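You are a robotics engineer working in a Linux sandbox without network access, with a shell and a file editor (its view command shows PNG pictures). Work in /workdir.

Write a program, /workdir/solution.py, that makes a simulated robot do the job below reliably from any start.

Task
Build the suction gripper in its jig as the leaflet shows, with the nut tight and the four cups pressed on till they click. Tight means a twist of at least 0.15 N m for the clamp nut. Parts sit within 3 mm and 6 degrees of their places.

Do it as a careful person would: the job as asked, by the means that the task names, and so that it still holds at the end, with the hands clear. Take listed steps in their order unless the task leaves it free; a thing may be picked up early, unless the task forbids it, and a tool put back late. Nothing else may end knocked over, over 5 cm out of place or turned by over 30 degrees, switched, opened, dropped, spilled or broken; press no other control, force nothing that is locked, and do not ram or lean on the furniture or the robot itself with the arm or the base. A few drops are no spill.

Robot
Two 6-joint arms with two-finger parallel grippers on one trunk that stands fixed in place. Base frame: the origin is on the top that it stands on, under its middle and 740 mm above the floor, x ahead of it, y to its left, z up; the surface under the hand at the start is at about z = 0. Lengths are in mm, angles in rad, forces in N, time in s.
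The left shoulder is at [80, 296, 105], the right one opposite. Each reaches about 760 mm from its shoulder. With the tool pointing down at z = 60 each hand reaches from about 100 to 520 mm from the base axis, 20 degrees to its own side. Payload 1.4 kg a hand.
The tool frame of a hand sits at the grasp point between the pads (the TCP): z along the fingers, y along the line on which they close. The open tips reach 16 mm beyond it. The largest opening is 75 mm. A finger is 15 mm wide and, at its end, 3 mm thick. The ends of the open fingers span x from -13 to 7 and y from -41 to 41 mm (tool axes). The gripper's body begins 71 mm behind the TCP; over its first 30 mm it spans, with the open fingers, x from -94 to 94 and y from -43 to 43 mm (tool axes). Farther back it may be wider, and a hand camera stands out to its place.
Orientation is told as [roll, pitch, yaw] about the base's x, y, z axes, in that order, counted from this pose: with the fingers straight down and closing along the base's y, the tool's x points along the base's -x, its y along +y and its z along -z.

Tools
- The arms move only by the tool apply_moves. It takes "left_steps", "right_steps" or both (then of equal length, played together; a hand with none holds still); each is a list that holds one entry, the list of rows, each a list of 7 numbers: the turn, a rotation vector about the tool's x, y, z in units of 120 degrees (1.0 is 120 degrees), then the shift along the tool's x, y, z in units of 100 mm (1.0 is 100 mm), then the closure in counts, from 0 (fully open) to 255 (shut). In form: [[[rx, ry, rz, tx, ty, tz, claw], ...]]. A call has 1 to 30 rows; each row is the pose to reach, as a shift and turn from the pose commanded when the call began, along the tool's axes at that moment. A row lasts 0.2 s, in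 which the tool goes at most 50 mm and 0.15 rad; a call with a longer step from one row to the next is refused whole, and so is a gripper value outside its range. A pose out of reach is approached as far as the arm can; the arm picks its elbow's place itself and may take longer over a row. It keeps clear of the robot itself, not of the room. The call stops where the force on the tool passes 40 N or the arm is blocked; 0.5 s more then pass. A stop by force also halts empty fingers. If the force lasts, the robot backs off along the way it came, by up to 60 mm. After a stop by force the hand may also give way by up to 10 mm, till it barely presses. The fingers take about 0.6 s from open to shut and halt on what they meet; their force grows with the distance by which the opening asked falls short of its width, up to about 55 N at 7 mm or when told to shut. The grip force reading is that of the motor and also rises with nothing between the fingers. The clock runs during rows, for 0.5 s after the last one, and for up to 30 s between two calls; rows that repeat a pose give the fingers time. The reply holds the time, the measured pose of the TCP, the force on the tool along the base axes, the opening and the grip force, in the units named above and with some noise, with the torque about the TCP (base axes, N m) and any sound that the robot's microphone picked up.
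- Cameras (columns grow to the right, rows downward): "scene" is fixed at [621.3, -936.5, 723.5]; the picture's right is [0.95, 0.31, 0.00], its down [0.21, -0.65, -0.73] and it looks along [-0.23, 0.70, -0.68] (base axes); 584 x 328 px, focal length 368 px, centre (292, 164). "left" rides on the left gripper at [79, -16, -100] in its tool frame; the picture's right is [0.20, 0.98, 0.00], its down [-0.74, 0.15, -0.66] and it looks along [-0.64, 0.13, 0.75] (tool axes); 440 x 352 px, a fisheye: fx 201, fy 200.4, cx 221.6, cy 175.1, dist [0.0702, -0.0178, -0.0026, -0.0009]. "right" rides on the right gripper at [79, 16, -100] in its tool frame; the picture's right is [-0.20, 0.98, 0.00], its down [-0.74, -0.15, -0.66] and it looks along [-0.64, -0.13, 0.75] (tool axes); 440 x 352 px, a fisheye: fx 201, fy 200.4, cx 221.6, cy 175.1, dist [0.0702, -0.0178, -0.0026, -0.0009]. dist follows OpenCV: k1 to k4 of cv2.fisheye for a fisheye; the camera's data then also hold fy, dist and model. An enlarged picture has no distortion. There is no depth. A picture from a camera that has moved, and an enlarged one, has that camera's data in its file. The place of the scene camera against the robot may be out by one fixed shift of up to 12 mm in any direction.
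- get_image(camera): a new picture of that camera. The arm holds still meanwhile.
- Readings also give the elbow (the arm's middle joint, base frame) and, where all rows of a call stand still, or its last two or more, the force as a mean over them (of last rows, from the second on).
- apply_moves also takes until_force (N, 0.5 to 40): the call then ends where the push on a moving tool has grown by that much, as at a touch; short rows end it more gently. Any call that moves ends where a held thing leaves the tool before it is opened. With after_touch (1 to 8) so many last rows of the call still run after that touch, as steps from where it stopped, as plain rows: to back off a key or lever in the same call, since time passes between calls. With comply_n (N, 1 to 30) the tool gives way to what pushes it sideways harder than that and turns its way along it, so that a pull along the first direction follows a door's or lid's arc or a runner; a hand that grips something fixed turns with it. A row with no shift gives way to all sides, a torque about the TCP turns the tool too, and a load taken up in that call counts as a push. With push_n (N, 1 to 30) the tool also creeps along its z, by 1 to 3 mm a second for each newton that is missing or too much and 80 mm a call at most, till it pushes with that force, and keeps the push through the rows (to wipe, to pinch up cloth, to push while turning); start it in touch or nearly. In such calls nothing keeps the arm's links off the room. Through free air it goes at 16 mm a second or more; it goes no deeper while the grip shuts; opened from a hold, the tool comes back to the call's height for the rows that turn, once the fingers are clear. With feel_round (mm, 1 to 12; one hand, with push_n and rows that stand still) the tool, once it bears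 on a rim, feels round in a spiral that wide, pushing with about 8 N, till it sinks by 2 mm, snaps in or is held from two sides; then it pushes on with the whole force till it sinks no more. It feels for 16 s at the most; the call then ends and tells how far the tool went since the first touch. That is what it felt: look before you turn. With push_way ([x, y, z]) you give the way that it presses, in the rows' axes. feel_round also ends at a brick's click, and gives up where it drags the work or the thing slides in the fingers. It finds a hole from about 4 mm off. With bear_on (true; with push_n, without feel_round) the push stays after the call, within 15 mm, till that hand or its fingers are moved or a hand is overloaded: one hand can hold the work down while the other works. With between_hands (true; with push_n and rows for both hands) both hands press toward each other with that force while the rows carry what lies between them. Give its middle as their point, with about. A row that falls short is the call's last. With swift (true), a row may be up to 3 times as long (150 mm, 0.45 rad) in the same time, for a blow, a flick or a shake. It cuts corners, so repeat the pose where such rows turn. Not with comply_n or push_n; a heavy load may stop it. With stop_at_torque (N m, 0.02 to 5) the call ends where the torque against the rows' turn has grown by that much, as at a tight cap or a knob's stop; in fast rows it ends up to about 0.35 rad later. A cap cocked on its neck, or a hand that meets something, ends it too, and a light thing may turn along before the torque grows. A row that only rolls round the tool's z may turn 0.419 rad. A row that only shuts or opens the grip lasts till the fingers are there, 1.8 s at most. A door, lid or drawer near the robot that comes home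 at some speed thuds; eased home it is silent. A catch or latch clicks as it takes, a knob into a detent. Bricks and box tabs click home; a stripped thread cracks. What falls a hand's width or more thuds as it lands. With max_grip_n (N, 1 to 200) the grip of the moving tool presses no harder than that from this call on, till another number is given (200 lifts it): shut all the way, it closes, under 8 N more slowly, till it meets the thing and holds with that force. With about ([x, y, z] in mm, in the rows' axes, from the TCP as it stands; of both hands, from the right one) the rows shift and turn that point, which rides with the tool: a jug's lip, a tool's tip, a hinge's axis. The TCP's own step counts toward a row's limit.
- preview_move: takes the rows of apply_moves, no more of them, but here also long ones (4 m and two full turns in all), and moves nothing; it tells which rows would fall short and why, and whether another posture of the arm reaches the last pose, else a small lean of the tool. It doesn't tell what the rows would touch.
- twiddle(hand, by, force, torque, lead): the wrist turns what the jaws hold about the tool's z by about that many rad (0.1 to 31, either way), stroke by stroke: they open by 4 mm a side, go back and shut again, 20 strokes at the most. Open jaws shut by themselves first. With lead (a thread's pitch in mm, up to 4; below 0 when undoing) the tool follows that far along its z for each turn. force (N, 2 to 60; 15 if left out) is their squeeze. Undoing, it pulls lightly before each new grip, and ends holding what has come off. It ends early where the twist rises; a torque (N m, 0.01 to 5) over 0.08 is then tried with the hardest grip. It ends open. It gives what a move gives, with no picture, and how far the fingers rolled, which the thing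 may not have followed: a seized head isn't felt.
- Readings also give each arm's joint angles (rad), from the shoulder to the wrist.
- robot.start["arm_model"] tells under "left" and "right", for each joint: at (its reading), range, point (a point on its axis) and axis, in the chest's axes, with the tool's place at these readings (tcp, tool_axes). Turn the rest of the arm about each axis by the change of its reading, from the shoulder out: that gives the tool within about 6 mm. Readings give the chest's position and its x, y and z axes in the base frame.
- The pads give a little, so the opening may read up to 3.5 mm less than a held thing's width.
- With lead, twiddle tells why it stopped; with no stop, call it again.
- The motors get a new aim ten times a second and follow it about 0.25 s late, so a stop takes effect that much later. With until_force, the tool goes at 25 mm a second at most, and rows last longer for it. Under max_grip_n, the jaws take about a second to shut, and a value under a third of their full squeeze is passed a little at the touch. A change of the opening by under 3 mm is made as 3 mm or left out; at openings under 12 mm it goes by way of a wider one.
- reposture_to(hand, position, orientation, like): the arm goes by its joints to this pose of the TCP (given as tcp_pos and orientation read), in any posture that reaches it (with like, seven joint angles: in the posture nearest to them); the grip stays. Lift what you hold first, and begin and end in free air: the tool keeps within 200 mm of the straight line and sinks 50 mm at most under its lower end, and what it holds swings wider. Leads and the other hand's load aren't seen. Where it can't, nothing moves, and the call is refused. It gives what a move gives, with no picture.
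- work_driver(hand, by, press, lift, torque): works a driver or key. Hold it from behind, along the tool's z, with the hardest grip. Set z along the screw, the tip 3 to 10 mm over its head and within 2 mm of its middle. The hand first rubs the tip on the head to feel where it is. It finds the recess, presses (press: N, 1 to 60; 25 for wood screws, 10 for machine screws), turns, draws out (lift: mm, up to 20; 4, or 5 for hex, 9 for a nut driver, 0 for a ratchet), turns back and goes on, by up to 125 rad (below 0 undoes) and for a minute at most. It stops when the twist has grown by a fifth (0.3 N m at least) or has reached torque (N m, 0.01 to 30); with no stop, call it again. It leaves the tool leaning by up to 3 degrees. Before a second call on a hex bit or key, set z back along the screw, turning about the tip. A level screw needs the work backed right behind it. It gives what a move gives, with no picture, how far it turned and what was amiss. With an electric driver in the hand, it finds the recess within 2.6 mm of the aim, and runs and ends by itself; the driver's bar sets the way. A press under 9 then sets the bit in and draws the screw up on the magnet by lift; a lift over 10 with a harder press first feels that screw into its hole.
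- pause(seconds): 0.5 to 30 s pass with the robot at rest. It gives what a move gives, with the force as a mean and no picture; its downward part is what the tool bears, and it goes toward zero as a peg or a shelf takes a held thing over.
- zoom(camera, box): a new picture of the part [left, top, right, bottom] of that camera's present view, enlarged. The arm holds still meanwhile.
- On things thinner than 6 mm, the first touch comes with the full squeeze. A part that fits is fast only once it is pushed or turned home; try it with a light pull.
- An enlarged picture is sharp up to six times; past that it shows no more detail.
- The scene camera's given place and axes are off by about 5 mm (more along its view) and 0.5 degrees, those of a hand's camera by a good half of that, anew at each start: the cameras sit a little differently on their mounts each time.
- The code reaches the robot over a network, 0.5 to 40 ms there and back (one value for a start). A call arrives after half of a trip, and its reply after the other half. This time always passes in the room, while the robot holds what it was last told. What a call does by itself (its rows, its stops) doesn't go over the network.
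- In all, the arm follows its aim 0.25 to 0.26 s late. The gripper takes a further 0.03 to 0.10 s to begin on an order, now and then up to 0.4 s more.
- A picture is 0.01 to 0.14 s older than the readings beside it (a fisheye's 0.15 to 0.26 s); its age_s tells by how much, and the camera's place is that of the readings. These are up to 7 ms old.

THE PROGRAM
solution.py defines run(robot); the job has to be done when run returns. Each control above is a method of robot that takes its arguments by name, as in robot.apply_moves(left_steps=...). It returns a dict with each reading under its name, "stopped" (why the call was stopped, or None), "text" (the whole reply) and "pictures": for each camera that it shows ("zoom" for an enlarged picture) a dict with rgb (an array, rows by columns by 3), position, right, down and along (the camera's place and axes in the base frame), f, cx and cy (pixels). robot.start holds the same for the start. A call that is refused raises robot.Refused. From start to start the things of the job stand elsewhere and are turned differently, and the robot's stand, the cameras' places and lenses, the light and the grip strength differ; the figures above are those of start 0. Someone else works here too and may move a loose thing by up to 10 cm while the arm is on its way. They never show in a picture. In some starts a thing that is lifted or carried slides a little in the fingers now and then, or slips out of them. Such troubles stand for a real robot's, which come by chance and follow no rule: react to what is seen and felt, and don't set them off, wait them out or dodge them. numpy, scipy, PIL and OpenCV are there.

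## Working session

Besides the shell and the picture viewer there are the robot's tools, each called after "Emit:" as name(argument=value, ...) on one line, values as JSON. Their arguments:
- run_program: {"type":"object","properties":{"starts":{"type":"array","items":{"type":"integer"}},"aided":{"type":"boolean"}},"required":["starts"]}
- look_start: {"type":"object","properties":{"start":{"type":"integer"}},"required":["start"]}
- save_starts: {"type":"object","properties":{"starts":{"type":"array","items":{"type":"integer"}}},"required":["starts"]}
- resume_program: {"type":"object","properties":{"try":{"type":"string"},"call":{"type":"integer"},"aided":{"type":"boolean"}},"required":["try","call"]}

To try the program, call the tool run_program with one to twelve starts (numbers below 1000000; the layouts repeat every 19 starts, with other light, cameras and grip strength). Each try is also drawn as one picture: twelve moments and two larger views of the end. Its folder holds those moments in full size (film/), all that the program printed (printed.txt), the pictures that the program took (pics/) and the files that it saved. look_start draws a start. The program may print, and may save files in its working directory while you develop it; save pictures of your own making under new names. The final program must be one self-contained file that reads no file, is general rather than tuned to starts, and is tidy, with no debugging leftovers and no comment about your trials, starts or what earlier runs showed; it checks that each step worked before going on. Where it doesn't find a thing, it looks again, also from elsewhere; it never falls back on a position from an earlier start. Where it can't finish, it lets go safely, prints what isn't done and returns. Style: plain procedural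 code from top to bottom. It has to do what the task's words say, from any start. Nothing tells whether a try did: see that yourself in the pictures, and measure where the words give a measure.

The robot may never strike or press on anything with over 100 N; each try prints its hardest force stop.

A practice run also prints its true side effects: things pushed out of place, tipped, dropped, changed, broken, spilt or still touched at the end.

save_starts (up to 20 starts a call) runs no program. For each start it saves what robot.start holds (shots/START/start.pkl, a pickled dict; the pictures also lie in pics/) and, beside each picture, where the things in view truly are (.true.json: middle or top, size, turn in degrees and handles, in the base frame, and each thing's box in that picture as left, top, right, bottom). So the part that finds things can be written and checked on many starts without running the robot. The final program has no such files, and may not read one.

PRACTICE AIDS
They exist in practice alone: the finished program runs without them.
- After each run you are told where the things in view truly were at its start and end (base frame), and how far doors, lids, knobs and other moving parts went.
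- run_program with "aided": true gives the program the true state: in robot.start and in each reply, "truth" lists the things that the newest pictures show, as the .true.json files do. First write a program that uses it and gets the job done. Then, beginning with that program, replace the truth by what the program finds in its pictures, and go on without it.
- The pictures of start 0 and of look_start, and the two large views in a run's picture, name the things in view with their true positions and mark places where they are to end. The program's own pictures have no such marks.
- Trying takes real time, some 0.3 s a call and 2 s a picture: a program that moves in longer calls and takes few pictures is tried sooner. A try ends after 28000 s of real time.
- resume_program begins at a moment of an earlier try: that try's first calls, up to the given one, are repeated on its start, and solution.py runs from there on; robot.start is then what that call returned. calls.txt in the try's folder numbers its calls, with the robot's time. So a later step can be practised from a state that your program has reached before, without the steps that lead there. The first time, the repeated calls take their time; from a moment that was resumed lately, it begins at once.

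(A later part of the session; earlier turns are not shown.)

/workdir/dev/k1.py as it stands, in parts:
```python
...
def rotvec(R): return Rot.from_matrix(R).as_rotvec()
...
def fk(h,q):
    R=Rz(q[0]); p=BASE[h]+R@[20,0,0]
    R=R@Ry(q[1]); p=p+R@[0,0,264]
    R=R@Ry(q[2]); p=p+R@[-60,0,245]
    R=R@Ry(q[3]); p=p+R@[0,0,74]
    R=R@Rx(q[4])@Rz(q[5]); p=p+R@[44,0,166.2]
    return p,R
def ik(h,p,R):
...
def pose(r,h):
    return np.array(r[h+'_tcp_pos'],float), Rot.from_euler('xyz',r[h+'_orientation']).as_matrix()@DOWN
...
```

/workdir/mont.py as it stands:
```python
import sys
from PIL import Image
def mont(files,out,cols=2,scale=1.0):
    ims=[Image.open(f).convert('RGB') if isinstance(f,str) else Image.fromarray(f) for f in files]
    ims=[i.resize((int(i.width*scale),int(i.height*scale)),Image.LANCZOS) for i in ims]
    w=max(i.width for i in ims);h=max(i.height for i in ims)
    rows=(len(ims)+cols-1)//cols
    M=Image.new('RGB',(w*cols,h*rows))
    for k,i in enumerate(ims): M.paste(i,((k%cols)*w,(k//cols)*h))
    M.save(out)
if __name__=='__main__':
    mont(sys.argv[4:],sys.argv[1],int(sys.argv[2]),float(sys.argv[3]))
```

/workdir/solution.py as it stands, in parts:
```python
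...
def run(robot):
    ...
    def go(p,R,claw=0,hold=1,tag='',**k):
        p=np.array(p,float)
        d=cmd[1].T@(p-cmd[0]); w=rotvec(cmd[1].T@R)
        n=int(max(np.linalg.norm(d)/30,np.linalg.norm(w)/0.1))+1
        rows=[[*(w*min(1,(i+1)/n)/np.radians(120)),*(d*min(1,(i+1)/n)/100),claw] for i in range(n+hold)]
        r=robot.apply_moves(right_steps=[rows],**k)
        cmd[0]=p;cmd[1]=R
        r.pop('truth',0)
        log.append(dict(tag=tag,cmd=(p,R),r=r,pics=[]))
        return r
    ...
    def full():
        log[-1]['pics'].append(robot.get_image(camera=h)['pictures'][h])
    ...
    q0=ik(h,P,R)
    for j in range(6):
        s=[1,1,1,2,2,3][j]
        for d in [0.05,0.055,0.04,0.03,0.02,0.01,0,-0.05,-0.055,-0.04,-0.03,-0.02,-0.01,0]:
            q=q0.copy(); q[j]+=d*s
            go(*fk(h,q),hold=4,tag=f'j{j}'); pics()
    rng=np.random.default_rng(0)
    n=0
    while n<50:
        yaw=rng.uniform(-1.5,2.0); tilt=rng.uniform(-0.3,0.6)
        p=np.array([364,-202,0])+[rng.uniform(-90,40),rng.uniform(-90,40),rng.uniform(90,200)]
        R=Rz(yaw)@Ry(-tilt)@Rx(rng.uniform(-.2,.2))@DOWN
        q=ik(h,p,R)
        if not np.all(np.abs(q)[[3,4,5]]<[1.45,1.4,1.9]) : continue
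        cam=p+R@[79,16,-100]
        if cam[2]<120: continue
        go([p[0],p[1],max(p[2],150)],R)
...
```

Emit:
run_program(starts=[0])

```text
start 0: the program crashed; ended at 206 s after 232 calls; force stops 0; side effects: none; picture: runs/004_start0/film.png
truly, at the start (base frame, mm): square hub middle [162.0, -117.0, 35.0], turned -34.0 degrees; long arm middle [363.0, -3.0, 8.0], turned -36.0 degrees; short arm middle [590.0, -234.0, 11.0], turned 49.0 degrees; vacuum ejector middle [471.0, -349.0, 11.0], turned 50.0 degrees; cup stem middle [56.0, 81.0, 36.0], turned -105.0 degrees; coil spring middle [485.0, -137.0, 12.0], turned 60.0 degrees; cup stem middle [537.0, -258.0, 36.0], turned 105.0 degrees; coil spring middle [167.0, -193.0, 12.0], turned -180.0 degrees; cup stem middle [377.0, 142.0, 36.0], turned -15.0 degrees; coil spring middle [94.0, -60.0, 12.0], turned -48.0 degrees; cup stem middle [166.0, 111.0, 36.0], turned -2.0 degrees; coil spring middle [224.0, 133.0, 12.0], turned 84.0 degrees; clamp nut middle [606.0, -361.0, 9.0], turned 109.0 degrees; suction cup middle [680.0, -397.0, 16.0], turned -111.0 degrees; suction cup middle [493.0, -555.0, 16.0], turned 179.0 degrees; suction cup middle [705.0, -495.0, 16.0], turned -164.0 degrees
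truly, at the end (base frame, mm): square hub middle [162.0, -117.0, 35.0], turned -34.0 degrees; long arm middle [363.0, -3.0, 8.0], turned -36.0 degrees; short arm middle [590.0, -234.0, 11.0], turned 49.0 degrees; vacuum ejector middle [471.0, -349.0, 11.0], turned 50.0 degrees; coil spring middle [485.0, -137.0, 12.0], turned 60.0 degrees; cup stem middle [537.0, -258.0, 36.0], turned 105.0 degrees; coil spring middle [167.0, -193.0, 12.0], turned -180.0 degrees; cup stem middle [377.0, 142.0, 36.0], turned -15.0 degrees; coil spring middle [94.0, -60.0, 12.0], turned -48.0 degrees; cup stem middle [166.0, 111.0, 36.0], turned -2.0 degrees; coil spring middle [224.0, 133.0, 12.0], turned 84.0 degrees; clamp nut middle [606.0, -361.0, 9.0], turned 109.0 degrees; suction cup middle [680.0, -397.0, 16.0], turned -111.0 degrees; suction cup middle [493.0, -555.0, 16.0], turned 179.0 degrees; suction cup middle [705.0, -495.0, 16.0], turned -164.0 degrees; suction cup middle [419.0, -462.0, 16.0], turned -23.0 degrees
t: 5.6
left_tcp_pos: [389.8, 218.6, 119.3]
left_orientation: [-0.023, 0.002, -0.007]
left_wrist_force: [-0.1, 0.0, 0.1]
left_ft_torque: [-0.01, 0.01, 0.02]
left_finger_gap: 75.0
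left_grasp_force: 0.0
left_joint angles: [0.206, 0.429, 0.0, 1.325, 1.386, 1.548, 0.199]
left_elbow: [187.1, 272.9, 345.1]
right_tcp_pos: [361.0, -200.3, 131.1]
right_orientation: [0.014, -0.003, 0.309]
right_wrist_force: [-8.0, -4.3, -4.2]
right_ft_torque: [0.12, -0.04, 0.06]
right_finger_gap: 75.0
right_grasp_force: 0.1
right_joint angles: [0.312, 0.342, 0.0, 1.4, 1.396, 1.557, 0.003]
right_elbow: [162.9, -266.9, 354.1]
chest position: [-0.1, -0.0, 105.0]
chest axes: [[1.0, 0.0, 0.0], [0.0, 1.0, 0.0], [0.0, 0.0, 1.0]]
Traceback (most recent call last):
  File "solution.py", line 72, in run
    go([p[0],p[1],max(p[2],150)],R)
    ~~^^^^^^^^^^^^^^^^^^^^^^^^^^^^^
  File "solution.py", line 41, in go
    r=robot.apply_moves(right_steps=[rows],**k)
Refused: the rows must be a list of 1 to 30 entries
```

```bash
cd /workdir; cat > /tmp/a.py <<'E'
import sys,glob; sys.path.insert(0,'dev')
from k1 import *
np.set_printoptions(precision=1,suppress=True,linewidth=200)
log=pickle.load(open(sorted(glob.glob('runs/*/log.pkl'))[-1],'rb'))
for e in log[1:88]:
    r=e['r']; qc=ik('right',*e['cmd']); q=ik('right',*pose(r,'right'))
    print(e['tag'],(qc*1000),(qc-q)*1000, np.array(r.get('right_mean force',[0])), r['right_ft_torque'])
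E
python3 /tmp/a.py
```

```text
Traceback (most recent call last):
  File "/tmp/a.py", line 6, in <module>
    r=e['r']; qc=ik('right',*e['cmd']); q=ik('right',*pose(r,'right'))
      ~^^^^^
KeyError: 'r'
```

```bash
cd /workdir; sed -i 's|np.linalg.norm(d)/30,np.linalg.norm(w)/0.1))+1|np.linalg.norm(d)/40,np.linalg.norm(w)/0.145))+1|; s|while n<50|while n<45|' solution.py; grep -n "0.145" solution.py
```

```text
39:        n=int(max(np.linalg.norm(d)/40,np.linalg.norm(w)/0.145))+1
```

Emit:
run_program(starts=[0], aided=true)

```text
start 0: the program ran to its end; ended at 317 s after 351 calls; force stops 0; side effects: none; picture: runs/005_start0/film.png
truly, at the start (base frame, mm): square hub middle [162.0, -117.0, 35.0], turned -34.0 degrees; long arm middle [363.0, -3.0, 8.0], turned -36.0 degrees; short arm middle [590.0, -234.0, 11.0], turned 49.0 degrees; vacuum ejector middle [471.0, -349.0, 11.0], turned 50.0 degrees; cup stem middle [56.0, 81.0, 36.0], turned -105.0 degrees; coil spring middle [485.0, -137.0, 12.0], turned 60.0 degrees; cup stem middle [537.0, -258.0, 36.0], turned 105.0 degrees; coil spring middle [167.0, -193.0, 12.0], turned -180.0 degrees; cup stem middle [377.0, 142.0, 36.0], turned -15.0 degrees; coil spring middle [94.0, -60.0, 12.0], turned -48.0 degrees; cup stem middle [166.0, 111.0, 36.0], turned -2.0 degrees; coil spring middle [224.0, 133.0, 12.0], turned 84.0 degrees; clamp nut middle [606.0, -361.0, 9.0], turned 109.0 degrees; suction cup middle [680.0, -397.0, 16.0], turned -111.0 degrees; suction cup middle [493.0, -555.0, 16.0], turned 179.0 degrees; suction cup middle [705.0, -495.0, 16.0], turned -164.0 degrees
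truly, at the end (base frame, mm): square hub middle [162.0, -117.0, 35.0], turned -34.0 degrees; long arm middle [363.0, -3.0, 8.0], turned -36.0 degrees; short arm middle [590.0, -234.0, 11.0], turned 49.0 degrees; vacuum ejector middle [471.0, -349.0, 11.0], turned 50.0 degrees; cup stem middle [56.0, 81.0, 36.0], turned -105.0 degrees; coil spring middle [485.0, -137.0, 12.0], turned 60.0 degrees; cup stem middle [537.0, -258.0, 36.0], turned 105.0 degrees; coil spring middle [167.0, -193.0, 12.0], turned -180.0 degrees; cup stem middle [377.0, 142.0, 36.0], turned -15.0 degrees; cup stem middle [166.0, 111.0, 36.0], turned -2.0 degrees; coil spring middle [224.0, 133.0, 12.0], turned 84.0 degrees; clamp nut middle [606.0, -361.0, 9.0], turned 109.0 degrees; suction cup middle [680.0, -397.0, 16.0], turned -111.0 degrees; suction cup middle [493.0, -555.0, 16.0], turned 179.0 degrees; suction cup middle [705.0, -495.0, 16.0], turned -164.0 degrees; suction cup middle [419.0, -462.0, 16.0], turned -23.0 degrees
t: 5.1
left_tcp_pos: [389.8, 218.6, 119.3]
left_orientation: [-0.023, 0.002, -0.007]
left_wrist_force: [-0.1, 0.0, 0.1]
left_ft_torque: [-0.01, 0.01, 0.02]
left_finger_gap: 75.0
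left_grasp_force: 0.0
left_joint angles: [0.206, 0.429, 0.0, 1.325, 1.386, 1.548, 0.199]
left_elbow: [187.1, 272.9, 345.1]
right_tcp_pos: [361.2, -200.0, 131.7]
right_orientation: [0.016, -0.007, 0.312]
right_wrist_force: [-7.8, -3.8, -4.0]
right_ft_torque: [0.11, -0.02, 0.06]
right_finger_gap: 75.0
right_grasp_force: 0.1
right_joint angles: [0.312, 0.34, 0.0, 1.398, 1.396, 1.555, 0.0]
right_elbow: [163.0, -266.9, 354.0]
chest position: [-0.1, -0.0, 105.0]
chest axes: [[1.0, 0.0, 0.0], [0.0, 1.0, 0.0], [0.0, 0.0, 1.0]]
```

```bash
cd /workdir; python3 /tmp/a.py
```

```text
 [ 314.8  361.6 1376.9 1403.1   -0.    14.8] [  2.2  27.6 -45.9   9.3  16.   14.2] [-6.9 -2.4 -3.7] [0.1, 0.09, 0.09]
rep [ 314.8  361.6 1376.9 1403.1   -0.    14.8] [  2.6  21.4 -21.2   6.8  16.   14.6] [0] [0.11, -0.02, 0.06]
j0 [ 364.8  361.6 1376.9 1403.1   -0.    14.8] [  4.5  18.9 -21.7   7.9  12.   10.5] [-6.4 -3.1 -3.1] [0.09, -0.02, 0.06]
j0 [ 369.8  361.6 1376.9 1403.1   -0.    14.8] [  8.2  18.3 -21.8   8.5  12.   11.2] [-7.1 -3.8 -3.3] [0.1, -0.04, 0.04]
j0 [ 354.8  361.6 1376.9 1403.1    0.    14.8] [ -1.3  17.1 -19.4   7.3  13.    9.7] [-8.1 -2.8 -4. ] [0.06, -0.01, 0.07]
j0 [ 344.8  361.6 1376.9 1403.1   -0.    14.8] [ -7.   16.8 -18.5   6.8  12.    9. ] [-7.5 -1.9 -3.2] [0.06, -0.02, 0.04]
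j0 [ 334.8  361.6 1376.9 1403.1    0.    14.8] [ -5.9  15.9 -16.5   5.7  12.    8.1] [-6.3 -1.5 -2.7] [0.02, -0.03, 0.04]
j0 [ 324.8  361.6 1376.9 1403.1    0.    14.8] [ -4.6  15.1 -15.8   5.8  12.    7.4] [-6.7 -1.7 -3.2] [0.07, 0.02, 0.06]
j0 [ 314.8  361.6 1376.9 1403.1   -0.    14.8] [ -5.3  14.2 -13.8   4.7  11.    7.7] [-6.9 -1.7 -3.2] [0.04, -0.05, 0.04]
j0 [ 264.8  361.6 1376.9 1403.1   -0.    14.8] [ -1.9  12.9 -10.9   5.1   9.9   5.1] [-8.2 -1.6 -4.2] [0.07, -0.03, 0.01]
j0 [ 259.8  361.6 1376.9 1403.1   -0.    14.8] [ -6.4  13.8 -11.7   7.1   9.9   5.6] [-7.4 -1.2 -3.5] [0.05, -0.02, 0.05]
j0 [ 274.8  361.6 1376.9 1403.1    0.    14.8] [  3.3  14.  -12.    7.1   9.9   5.3] [-4.8 -1.9 -2.3] [0.06, -0.05, 0.05]
j0 [ 284.8  361.6 1376.9 1403.1    0.    14.8] [  5.9  14.1 -12.2   7.2   9.9   4.9] [-4.3 -2.3 -2. ] [0.05, 0.02, 0.03]
j0 [ 294.8  361.6 1376.9 1403.1   -0.    14.8] [  7.5  13.6 -10.8   6.2  10.9   6.5] [-4.4 -2.6 -2.1] [0.09, -0.06, 0.05]
j0 [ 304.8  361.6 1376.9 1403.1    0.    14.8] [  7.9  16.  -13.2   8.3  10.9   5.9] [-3.4 -2.3 -1.4] [0.09, 0.04, 0.05]
j0 [ 314.8  361.6 1376.9 1403.1   -0.    14.8] [  7.5  15.2 -13.1   8.    9.9   6.5] [-3.5 -2.3 -1.5] [0.05, -0.02, 0.06]
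j1 [ 314.8  411.6 1376.9 1403.1   -0.    14.8] [ 7.6 15.8 -9.5  3.8  9.3  6.6] [-4.3 -2.  -1.3] [0.06, -0.03, 0.03]
j1 [ 314.8  416.6 1376.9 1403.1   -0.    14.8] [ 7.2 20.1 -9.   4.   9.3  6.2] [-2.4 -1.5 -0.1] [0.02, 0.02, 0.05]
j1 [ 314.8  401.6 1376.9 1403.1    0.    14.8] [ 8.   5.5 -9.2  3.7 11.3  7. ] [-2.  -1.4 -0.8] [0.05, 0.0, 0.03]
j1 [ 314.8  391.6 1376.9 1403.1    0.    14.8] [  8.   -2.5 -11.1   5.7  11.3   7. ] [-0.9 -1.1 -1.5] [0.05, -0.02, 0.04]
j1 [ 314.8  381.6 1376.9 1403.1   -0.    14.8] [  7.8 -12.5 -10.7   5.3  11.3   7.8] [ 0.3 -0.5 -1.7] [0.07, -0.04, 0.02]
j1 [ 314.8  371.6 1376.9 1403.1   -0.    14.8] [  7.6 -22.7  -9.7   4.4  11.3   7.6] [ 1.4 -0.4 -2. ] [0.07, -0.01, 0.03]
j1 [ 314.8  361.6 1376.9 1403.1   -0.    14.8] [  6.7 -28.3  -9.5   5.8  11.3   6.7] [ 3.2  0.2 -1.6] [0.08, -0.03, 0.04]
j1 [ 314.8  311.6 1376.9 1403.1   -0.    14.8] [  6.8 -19.3 -12.9  10.3   9.8   6.8] [ 1.5 -0.  -2.2] [0.04, -0.07, 0.04]
j1 [ 314.8  306.6 1376.9 1403.1    0.    14.8] [  6.6 -24.5 -11.8   9.4   9.8   6.6] [ 2.4 -0.6 -2.4] [0.06, -0.07, 0.06]
j1 [ 314.8  321.6 1376.9 1403.1   -0.    14.8] [  6.3  -9.7 -11.2   9.    9.8   6.3] [ 0.7 -0.7 -1.5] [0.06, -0.05, 0.04]
j1 [ 314.8  331.6 1376.9 1403.1   -0.    14.8] [  6.1  -0.2 -10.1   8.4   9.8   6.1] [-2.1 -1.6 -2.5] [0.1, -0.03, -0.01]
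j1 [ 314.8  341.6 1376.9 1403.1    0.    14.8] [ 5.9  9.3 -9.4  8.2  9.8  5.9] [-3.6 -2.  -2.3] [0.05, -0.01, 0.01]
j1 [ 314.8  351.6 1376.9 1403.1    0.    14.8] [ 5.8 18.7 -8.7  8.   9.7  5.8] [-4.2 -2.  -1.5] [0.04, -0.04, 0.02]
j1 [ 314.8  361.6 1376.9 1403.1   -0.    14.8] [ 5.9 24.6 -9.   7.5 10.8  5.9] [-3.7 -1.9 -0.5] [0.06, -0.02, -0.01]
j2 [ 314.8  361.6 1426.9 1403.1   -0.    14.8] [ 4.3 20.7 12.1  5.3  9.1  6.3] [ 0.2 -0.7  2.5] [0.09, -0.02, 0.05]
j2 [ 314.8  361.6 1431.9 1403.1   -0.    14.8] [ 4.4 20.5 13.   5.5  9.1  6.4] [ 0.3 -0.4  2.7] [0.06, 0.0, 0.04]
j2 [ 314.8  361.6 1416.9 1403.1    0.    14.8] [ 4.3 20.  -2.1  6.2  9.1  6.3] [-1.7 -1.   0.7] [0.03, 0.05, 0.01]
j2 [ 314.8  361.6 1406.9 1403.1   -0.    14.8] [  4.3  20.  -11.7   5.8   9.1   6.3] [-4.  -2.1 -1.2] [0.09, 0.01, 0.04]
j2 [ 314.8  361.6 1396.9 1403.1   -0.    14.8] [  3.8  19.4 -20.4   5.1   9.1   5.8] [-6.4 -2.6 -3. ] [0.02, -0.01, 0.0]
j2 [ 314.8  361.6 1386.9 1403.1   -0.    14.8] [  4.4  19.2 -18.3   6.2   9.    6.4] [-5.7 -2.7 -2.7] [0.06, -0.05, 0.03]
j2 [ 314.8  361.6 1376.9 1403.1   -0.    14.8] [  4.   18.9 -23.    6.2   9.    6. ] [-7.1 -3.1 -3.9] [0.05, -0.04, 0.02]
j2 [ 314.8  361.6 1326.9 1403.1   -0.    14.8] [  3.9  18.  -23.1   6.2  10.5   5.9] [-7.  -2.9 -4.3] [0.06, -0.03, 0.04]
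j2 [ 314.8  361.6 1321.9 1403.1   -0.    14.8] [  3.4  16.5 -18.9   4.5   9.5   5.4] [-5.8 -2.6 -3.4] [0.07, 0.01, 0.06]
j2 [ 314.8  361.6 1336.9 1403.1   -0.    14.8] [ 3.3 17.  -5.4  5.5  9.5  5.3] [-2.  -1.2 -0.3] [0.05, 0.0, 0.04]
j2 [ 314.8  361.6 1346.9 1403.1    0.    14.8] [ 3.4 18.   2.8  6.2  9.5  5.4] [ 0.  -0.7  1.3] [0.04, -0.01, 0.02]
j2 [ 314.8  361.6 1356.9 1403.1    0.    14.8] [ 3.6 19.1  7.8  7.2  9.6  7.6] [ 1.4 -0.1  2.7] [0.06, -0.01, 0.05]
j2 [ 314.8  361.6 1366.9 1403.1   -0.    14.8] [ 2.6 17.6 13.4  6.1  9.6  6.6] [ 1.1 -0.5  2.7] [0.05, 0.0, 0.0]
j2 [ 314.8  361.6 1376.9 1403.1   -0.    14.8] [ 2.9 17.9  3.5  6.6  8.8  6.9] [ 1.5 -0.5  2.7] [0.01, 0.04, 0.02]
j3 [ 314.8  361.6 1376.9 1503.1    0.    14.8] [ 2.6 17.5  2.7 18.9  7.5  6.6] [ 0.8 -0.7  1.5] [0.07, -0.11, 0.04]
j3 [ 314.8  361.6 1376.9 1513.1    0.    14.8] [ 2.4 17.4  2.3 17.3  7.6  6.4] [ 0.5 -0.7  1.3] [0.07, -0.09, 0.03]
j3 [ 314.8  361.6 1376.9 1483.1   -0.    14.8] [ 2.4 15.2  4.5 -9.6  7.6  6.4] [-0.9 -0.7  1.4] [0.03, 0.03, 0.05]
j3 [ 314.8  361.6 1376.9 1463.1   -0.    14.8] [  2.   16.3   4.  -17.3   7.6   5.1] [-0.1 -0.7  1.4] [0.02, 0.13, 0.05]
j3 [ 314.8  361.6 1376.9 1443.1   -0.    14.8] [  2.8  17.7   1.7 -16.3   9.3   5.8] [-0.6 -0.9  1.7] [0.0, 0.13, -0.02]
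j3 [ 314.8  361.6 1376.9 1423.1   -0.    14.8] [  1.3  15.9   3.  -15.9   8.2   5.3] [ 0.5 -0.7  1.9] [0.01, 0.14, 0.05]
j3 [ 314.8  361.6 1376.9 1403.1   -0.    14.8] [  2.2  17.7  -0.6 -12.    9.    6.2] [1.3 0.1 2.6] [0.01, 0.12, 0.05]
j3 [ 314.8  361.6 1376.9 1303.1   -0.    14.8] [  0.9  15.5   4.  -22.4   9.    4.9] [-0.9 -1.   1.1] [0.02, 0.11, 0.05]
j3 [ 314.8  361.6 1376.9 1293.1   -0.    14.8] [  1.1  14.8   3.3 -22.    8.8   3.2] [-1.1 -0.8  1. ] [0.06, 0.08, 0.05]
j3 [ 314.8  361.6 1376.9 1323.1   -0.    14.8] [ 1.2 16.2  0.9  8.9  9.   5.3] [-0.  -0.7  1.3] [0.03, -0.04, 0.06]
j3 [ 314.8  361.6 1376.9 1343.1   -0.    14.8] [ 1.7 16.8 -0.3 23.6 10.1  5.8] [ 1.4 -0.2  2.1] [0.07, -0.14, -0.02]
j3 [ 314.8  361.6 1376.9 1363.1   -0.    14.8] [ 1.7 17.2 -2.4 24.2  9.3  5.7] [0.8 0.2 1.3] [0.07, -0.05, 0.04]
j3 [ 314.8  361.6 1376.9 1383.1   -0.    14.8] [ 1.9 16.1 -1.1 23.1  8.5  5.9] [ 0.9 -0.1  1.8] [0.1, -0.09, 0.06]
j3 [ 314.8  361.6 1376.9 1403.1   -0.    14.8] [ 2.  15.4 -0.1 21.8  8.7  6. ] [1.1 0.  1.6] [0.1, -0.09, 0.02]
j4 [ 314.8  361.6 1376.9 1403.1  100.    14.8] [ 2.5 17.6 -2.6 21.3 15.7  6.5] [-0.4 -0.3  0.9] [0.09, -0.06, -0.03]
j4 [ 314.8  361.6 1376.9 1403.1  110.    14.8] [ 1.5 16.5 -3.3 20.9 13.7  5.4] [-0.1 -0.2  0.9] [0.1, -0.08, -0.03]
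j4 [ 314.8  361.6 1376.9 1403.1   80.    14.8] [  2.2  15.7  -1.3  17.9 -10.3   6.2] [-0.4 -0.3  0.6] [0.0, -0.1, 0.03]
j4 [ 314.8  361.6 1376.9 1403.1   60.    14.8] [  2.   14.9  -1.4  14.9 -12.3   6. ] [-0.2 -0.6  0.8] [-0.06, -0.09, -0.01]
j4 [ 314.8  361.6 1376.9 1403.1   40.    14.8] [  1.2  15.4  -1.7  14.8 -12.3   5.2] [-0.5 -0.2  0.8] [-0.08, -0.08, -0.02]
j4 [ 314.8  361.6 1376.9 1403.1   20.    14.8] [  0.9  14.6  -1.5  14.6 -17.3   4.9] [-0.5 -0.5  0.8] [-0.1, -0.07, 0.07]
j4 [ 314.8  361.6 1376.9 1403.1   -0.    14.8] [  1.   15.9  -3.7  15.7 -16.3   5. ] [-0.2 -0.4  0.8] [-0.05, -0.11, 0.06]
j4 [ 314.8  361.6 1376.9 1403.1 -100.    14.8] [  0.3  14.4  -1.4  12.8 -13.2   5.3] [-3.  -1.2 -0.8] [-0.04, -0.09, 0.06]
j4 [ 314.8  361.6 1376.9 1403.1 -110.    14.8] [  1.5  13.4  -0.   11.5 -12.2   5.4] [-3.8 -1.4 -1. ] [-0.07, -0.1, 0.03]
j4 [ 314.8  361.6 1376.9 1403.1  -80.    14.8] [ 0.6 12.9  0.5 11.4 13.8  6.6] [-2.8 -1.4 -0.5] [0.13, -0.03, 0.01]
j4 [ 314.8  361.6 1376.9 1403.1  -60.    14.8] [ 0.2 13.  -0.5 12.3 12.7  4.2] [-2.3 -1.2 -0.3] [0.11, -0.06, 0.05]
j4 [ 314.8  361.6 1376.9 1403.1  -40.    14.8] [ 0.3 12.8 -0.1 11.9 11.7  3.3] [-1.9 -1.1 -0.3] [0.07, -0.03, 0.05]
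j4 [ 314.8  361.6 1376.9 1403.1  -20.    14.8] [ 1.4 14.  -2.  13.3 16.8  5.4] [-3.4 -1.3 -1. ] [0.1, -0.07, 0.0]
j4 [ 314.8  361.6 1376.9 1403.1   -0.    14.8] [ 0.2 11.9  1.1 11.2 16.7  4.2] [-3.2 -1.3 -1.1] [0.07, -0.05, 0.06]
j5 [ 314.8  361.6 1376.9 1403.1   -0.   164.8] [ 1.1 13.6 -2.2 14.1 14.2 10.1] [-0.9 -0.8  0.4] [0.06, -0.07, 0.07]
j5 [ 314.8  361.6 1376.9 1403.1   -0.   179.8] [ 1.9 12.8 -0.9 12.7 14.1 13.9] [-2.6 -1.5 -0.8] [0.07, -0.08, 0.03]
j5 [ 314.8  361.6 1376.9 1403.1   -0.   134.8] [ -0.3  13.3  -1.8  13.3  10.5 -13.3] [-2.6 -0.9 -0.5] [0.14, -0.05, -0.09]
j5 [ 314.8  361.6 1376.9 1403.1   -0.   104.8] [ 1.4 12.6 -1.1 13.  11.3 -9.6] [-2.1 -0.4 -0.4] [0.12, -0.08, -0.08]
j5 [ 314.8  361.6 1376.9 1403.1   -0.    74.8] [ 1.4 12.4 -0.9 12.6 12.  -9.6] [-1.8 -0.6 -0.3] [0.06, -0.05, -0.08]
j5 [ 314.8  361.6 1376.9 1403.1   -0.    44.8] [  2.2  12.8  -2.7  13.6  12.7 -10.8] [-1.9 -0.6 -0.2] [0.1, -0.08, -0.09]
j5 [ 314.8  361.6 1376.9 1403.1   -0.    14.8] [  0.8  12.6  -2.   12.7  11.4 -13.2] [-1.4 -0.4 -0.2] [0.06, -0.06, -0.06]
j5 [ 314.8  361.6 1376.9 1403.1   -0.  -135.2] [  0.8  12.6  -1.2  12.3  12.  -11.2] [-3.1 -1.  -1. ] [0.06, -0.04, -0.08]
j5 [ 314.8  361.6 1376.9 1403.1   -0.  -150.2] [  1.4  11.2   0.2  11.2  12.2 -11.7] [-2.6 -0.5 -0.8] [0.06, -0.08, -0.06]
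j5 [ 314.8  361.6 1376.9 1403.1   -0.  -105.2] [ 1.  11.3 -0.7 12.4 10.7 10.9] [-3.  -1.4 -0.8] [0.05, -0.08, 0.07]
j5 [ 314.8  361.6 1376.9 1403.1   -0.   -75.2] [ 1.2 10.2  1.4 10.5 11.1 16.2] [-3.3 -1.2 -1.4] [0.09, -0.05, 0.05]
j5 [ 314.8  361.6 1376.9 1403.1   -0.   -45.2] [ 2.6 11.7 -1.4 12.1 12.4 16.6] [-1.6 -0.7  0.1] [0.11, -0.05, 0.06]
j5 [ 314.8  361.6 1376.9 1403.1   -0.   -15.2] [ 0.3 10.7  0.  10.1 10.6 11.3] [-4.1 -1.6 -1.7] [0.07, -0.09, 0.09]
j5 [ 314.8  361.6 1376.9 1403.1   -0.    14.8] [ 0.8 11.8 -2.7 11.9 11.  16.8] [ 0.8 -0.1  1. ] [0.07, -0.01, 0.08]
 [ 527.    -8.2 1629.  1147.8  164.5  -91.4] [  9.6  -5.8  12.5 -25.1  19.1 -11.8] [0] [0.02, 0.14, -0.02]
```

```bash
cd /workdir; cat >> dev/k1.py <<'E'
def jac(h,q):
    p0,R0=fk(h,q); J=np.zeros((6,6))
    for j in range(6):
        d=q.copy(); d[j]+=1e-5; p,R=fk(h,d)
        J[:3,j]=(p-p0)/1e-5/1000; J[3:,j]=rotvec(R@R0.T)/1e-5
    return J
E
cat > /tmp/a.py <<'E'
import sys,glob; sys.path.insert(0,'dev')
from k1 import *
import cv2
np.set_printoptions(precision=2,suppress=True,linewidth=200)
log=pickle.load(open('runs/005_start0/log.pkl','rb'))
E=[];T=[];Q=[]
for e in log[2:]:
    r=e['r']; qc=ik('right',*e['cmd']); q=ik('right',*pose(r,'right'))
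    if 'right_mean force' not in r: continue
    E.append(qc-q); T.append(-jac('right',q).T@np.r_[r['right_mean force'],r['right_ft_torque']]);Q.append(e['tag'])
E=np.array(E);T=np.array(T)
im=np.full((600,1200,3),255,np.uint8)
for j in range(6):
    A=np.c_[E[:,j],np.ones(len(E))]; c=np.linalg.lstsq(A,T[:,j],rcond=None)[0]
    print(j,c,np.std(A@c-T[:,j]))
    s=np.abs(T[:,j]).max()
    for k in range(len(E)):
        cv2.circle(im,(int(200+400*(j%3)+E[k,j]*5000),int(150+300*(j//3)-T[k,j]/s*140)),2,(0,0,255) if Q[k]=='rand' else (255,0,0),-1)
cv2.imwrite('/tmp/a.png',im)
print(E[np.array(Q)=='rand'][:25]*1000)
from mont import mont
mont([log[10]['pics'][0]['rgb'],log[-1]['pics'][0]['rgb']],'/tmp/b.png',2,2)
E
PYTHONPATH=. python3 /tmp/a.py
```

```text
Traceback (most recent call last):
  File "/tmp/a.py", line 3, in <module>
    import cv2
ModuleNotFoundError: No module named 'cv2'
```

View /tmp/a.png

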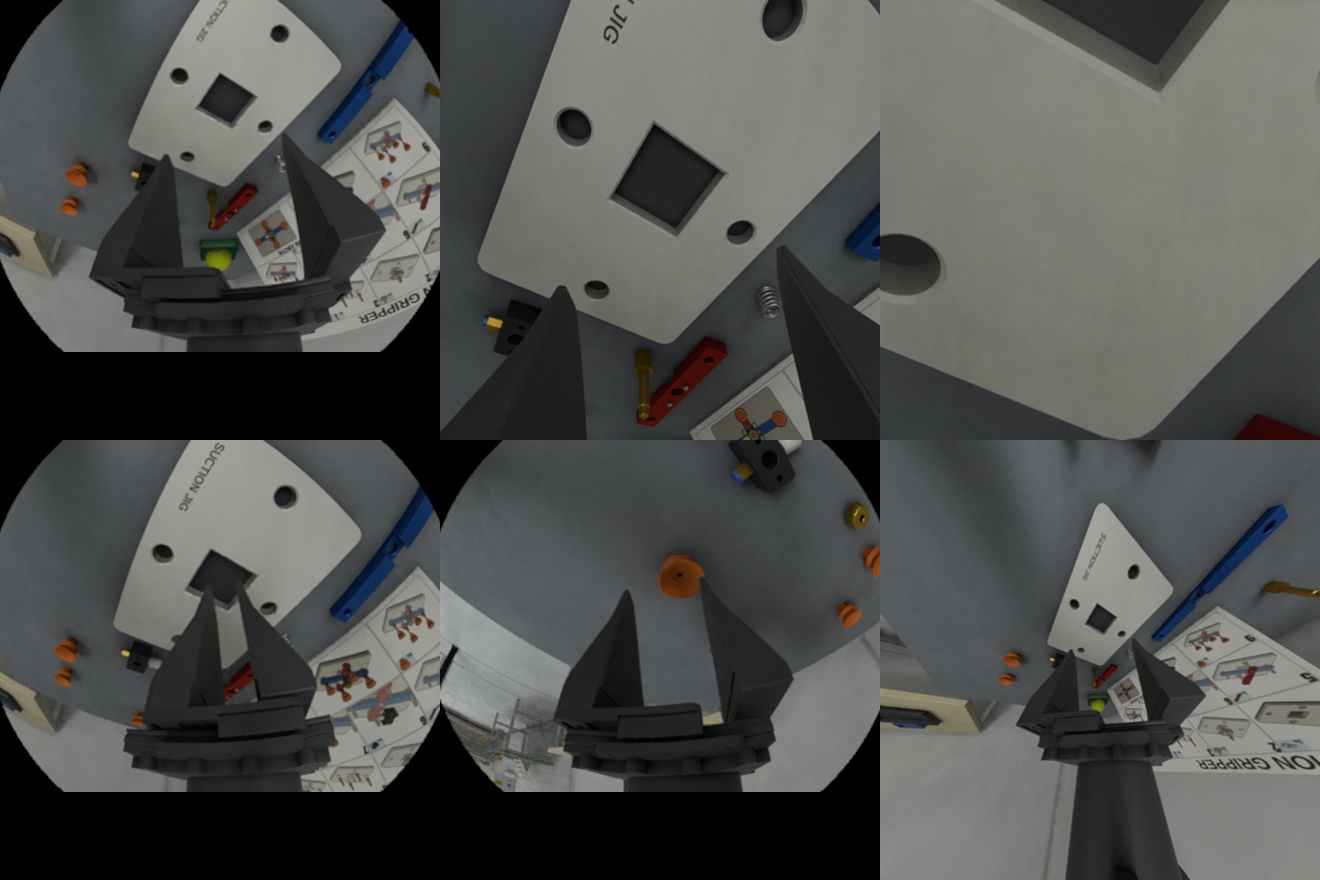

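View /tmp/b.png

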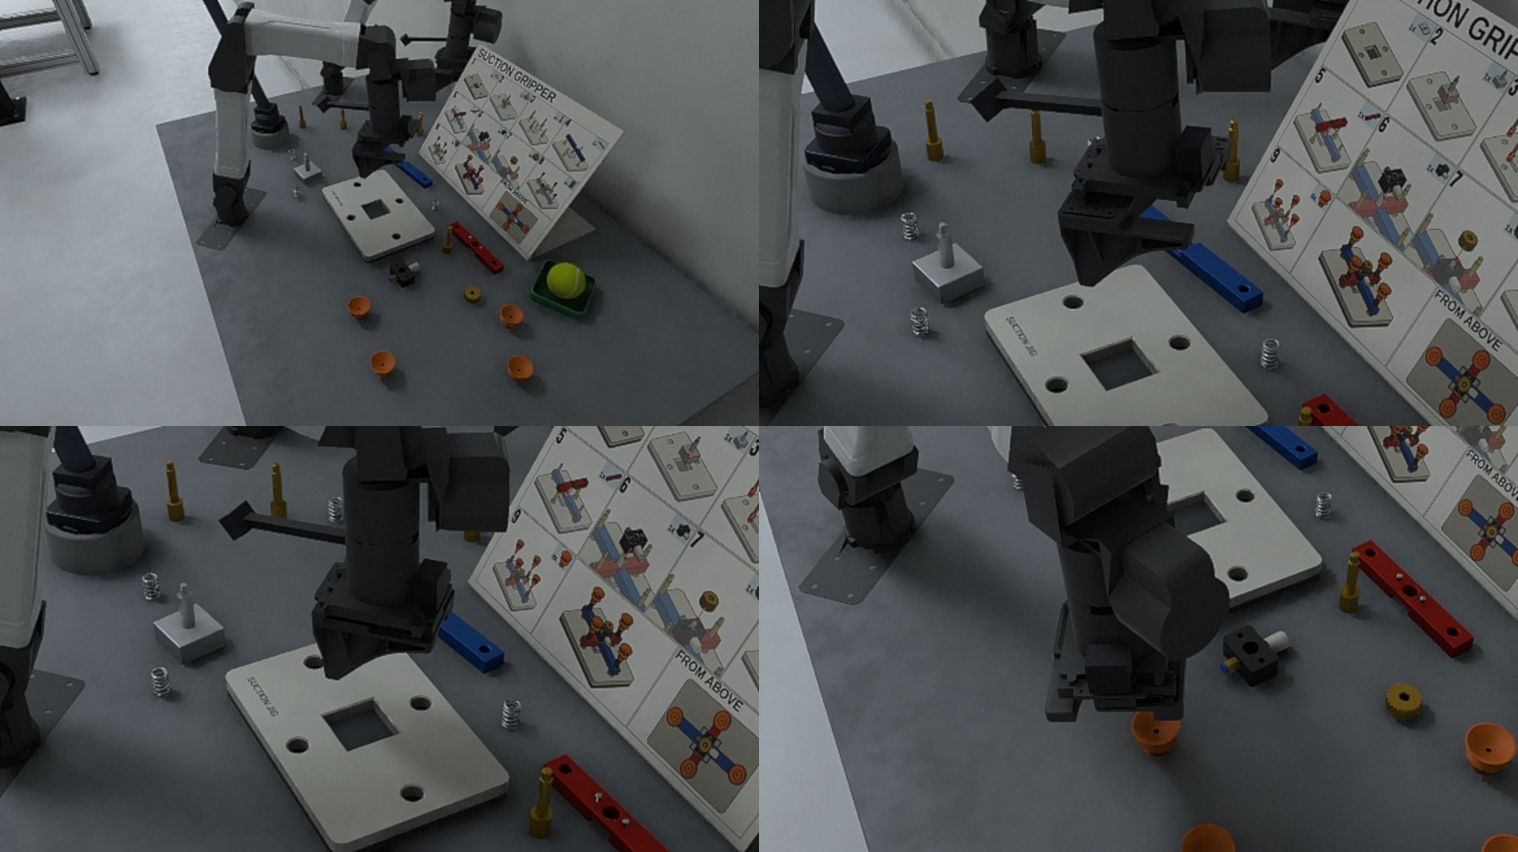

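```bash
cd /workdir; cp mont.py dev/; python3 /tmp/a.py
```

```text
0 [0.03 0.11] 0.3235010640182334
1 [0.45 0.01] 0.524432021381563
2 [-1.36 -0.31] 1.2437444108475728
3 [ 1.65 -0.33] 0.7674156209585822
4 [-0.08 -0.03] 0.12423293837660015
5 [0.03 0.04] 0.09092287953142215
[[    8.07    -4.16    11.05   -22.63    13.79   -10.4 ]
 [   -4.93   -14.32     6.1     20.02   -14.28    13.85]
 [    6.7     20.2    -17.85   -14.42    13.65   -15.  ]
 [   -9.76   -19.21    14.43   -19.08    16.94    13.24]
 [    3.57    16.94     9.85   -12.57   -12.46    -9.58]
 [   -4.49   -20.37    12.06   -16.78   -14.78    14.73]
 [    4.27    -6.33    16.57   -24.85    17.56    14.2 ]
 [   -4.37    14.51   -17.3    -15.97   -11.29   -11.75]
 [    1.48    24.08     5.17   -19.34    14.93     6.7 ]
 [   -6.08    15.16     4.9    -15.99   -16.72   -12.26]
 [    7.84    17.13   -22.53   -11.86    13.1     14.59]
 [    8.16    12.18     0.87   -11.47    14.61    13.87]
 [    3.2    -14.64     6.54    14.52   -15.06   -15.74]
 [    4.95    -8.88     9.33   -17.91    17.9      9.34]
 [   -4.82     7.01     7.88   -15.52   -14.77     9.54]
 [   84.65   414.02  -452.37   105.79   132.   -3572.3 ]
 [  607.33  -211.87   177.63    77.83   302.91 -1552.34]
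 [  653.03  -331.9    328.65   -46.49   619.11 -1415.  ]
 [  125.8     86.5    -47.46   229.45   180.91 -2016.88]
 [  406.96   637.04  -757.02    41.6    227.49 -1627.39]
 [  837.9    107.43  -140.47   -26.92   400.74  -621.14]
 [  637.46   -94.92   232.4   -276.88   456.09  -497.45]
 [  620.34   121.22   -94.    -257.78   691.91  -788.86]
 [  304.4    -13.86   211.      63.87    -1.   -1240.08]
 [  549.21   422.9   -449.09   281.39   320.1  -1088.86]]
```

```bash
cd /workdir; sed -i 's/for e in log\[2:\]:/for e in log[2:116]:/; s/^print(E\[np.*//' /tmp/a.py; python3 /tmp/a.py && python3 - <<'E'
import pickle
log=pickle.load(open('/workdir/runs/005_start0/log.pkl','rb'))
for e in log[114:122]: print(e['r']['stopped'], [l for l in e['r']['text'].split('\n') if not l.startswith(('left_','right_','chest','t:'))])
E
```

```text
0 [40.29 -0.01] 0.09364036146101432
1 [ 3.5  -0.05] 0.5096848355324977
2 [106.16   0.02] 0.6298943916395305
3 [-7.11 -0.35] 0.7698628733029981
4 [ 2.29 -0.04] 0.09301524938349574
5 [4.13 0.02] 0.05827276730920117
None ["right joints allow a turn about the tool's z of: [1.571, -2.793]"]
None ["right joints allow a turn about the tool's z of: [0.175, -4.014]"]
None ["right joints allow a turn about the tool's z of: [0.175, -4.014]"]
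None ['right hand out of reach, approached as far as the arm can: row 4 (row 4: joint 6 at its end (1 is at the shoulder); short by 7.0 mm and 0.175 rad)', "right joints allow a turn about the tool's z of: [0.0, -4.363]"]
None ["right joints allow a turn about the tool's z of: [0.0, -4.363]"]
None ['right hand out of reach, approached as far as the arm can: row 1 (row 1: joint 6 at its end (1 is at the shoulder); short by 2.0 mm and 0.122 rad)', "right joints allow a turn about the tool's z of: [0.0, -4.363]"]
None ['right hand out of reach, approached as far as the arm can: row 1 (row 1: joint 6 at its end (1 is at the shoulder); short by 26.0 mm and 0.0 rad)', "right joints allow a turn about the tool's z of: [0.0, -4.363]"]
None ["right joints allow a turn about the tool's z of: [1.571, -2.618]"]
```

```bash
cd /workdir; cat > /tmp/a.py <<'E'
import sys,glob; sys.path.insert(0,'dev')
from k1 import *
import cv2
np.set_printoptions(precision=2,suppress=True,linewidth=200)
log=pickle.load(open('runs/005_start0/log.pkl','rb'))
A=[];b=[];A2=[];b2=[]
for e in log[2:116]:
    r=e['r']; qc=ik('right',*e['cmd']); q=ik('right',*pose(r,'right'))
    if 'right_mean force' not in r: continue
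    J=jac('right',q)
    A.append(np.c_[-np.linalg.pinv(J[:3].T)*(qc-q),np.eye(3)]); b.append(r['right_mean force'])
    A2.append(np.c_[J[3:]*(qc-q)*-1,np.eye(3)]); b2.append(r['right_ft_torque'])
for A,b in [(A,b),(A2,b2)]:
    A=np.concatenate(A);b=np.concatenate(b)
    c=np.linalg.lstsq(A,b,rcond=None)[0]; print(c,np.std(A@c-b),np.std(b))
from mont import mont
mont([log[10]['pics'][0]['rgb'],log[105]['pics'][0]['rgb']],'/tmp/b.png',2,2)
E
python3 /tmp/a.py
```

```text
[ 50.88  25.03 165.06  -0.4   -4.79 -50.65  -0.34  -0.22  -0.12] 1.3640790010630615 2.4095925984661033
[ 0.62 -0.49 -0.3   5.75  5.87  5.64 -0.01 -0.   -0.  ] 0.02460598544723381 0.0646213030981675Traceback (most recent call last):
  File "/tmp/a.py", line 17, in <module>
    mont([log[10]['pics'][0]['rgb'],log[105]['pics'][0]['rgb']],'/tmp/b.png',2,2)
                                    ~~~~~~~~~~~~~~~~^^^
IndexError: list index out of range
```

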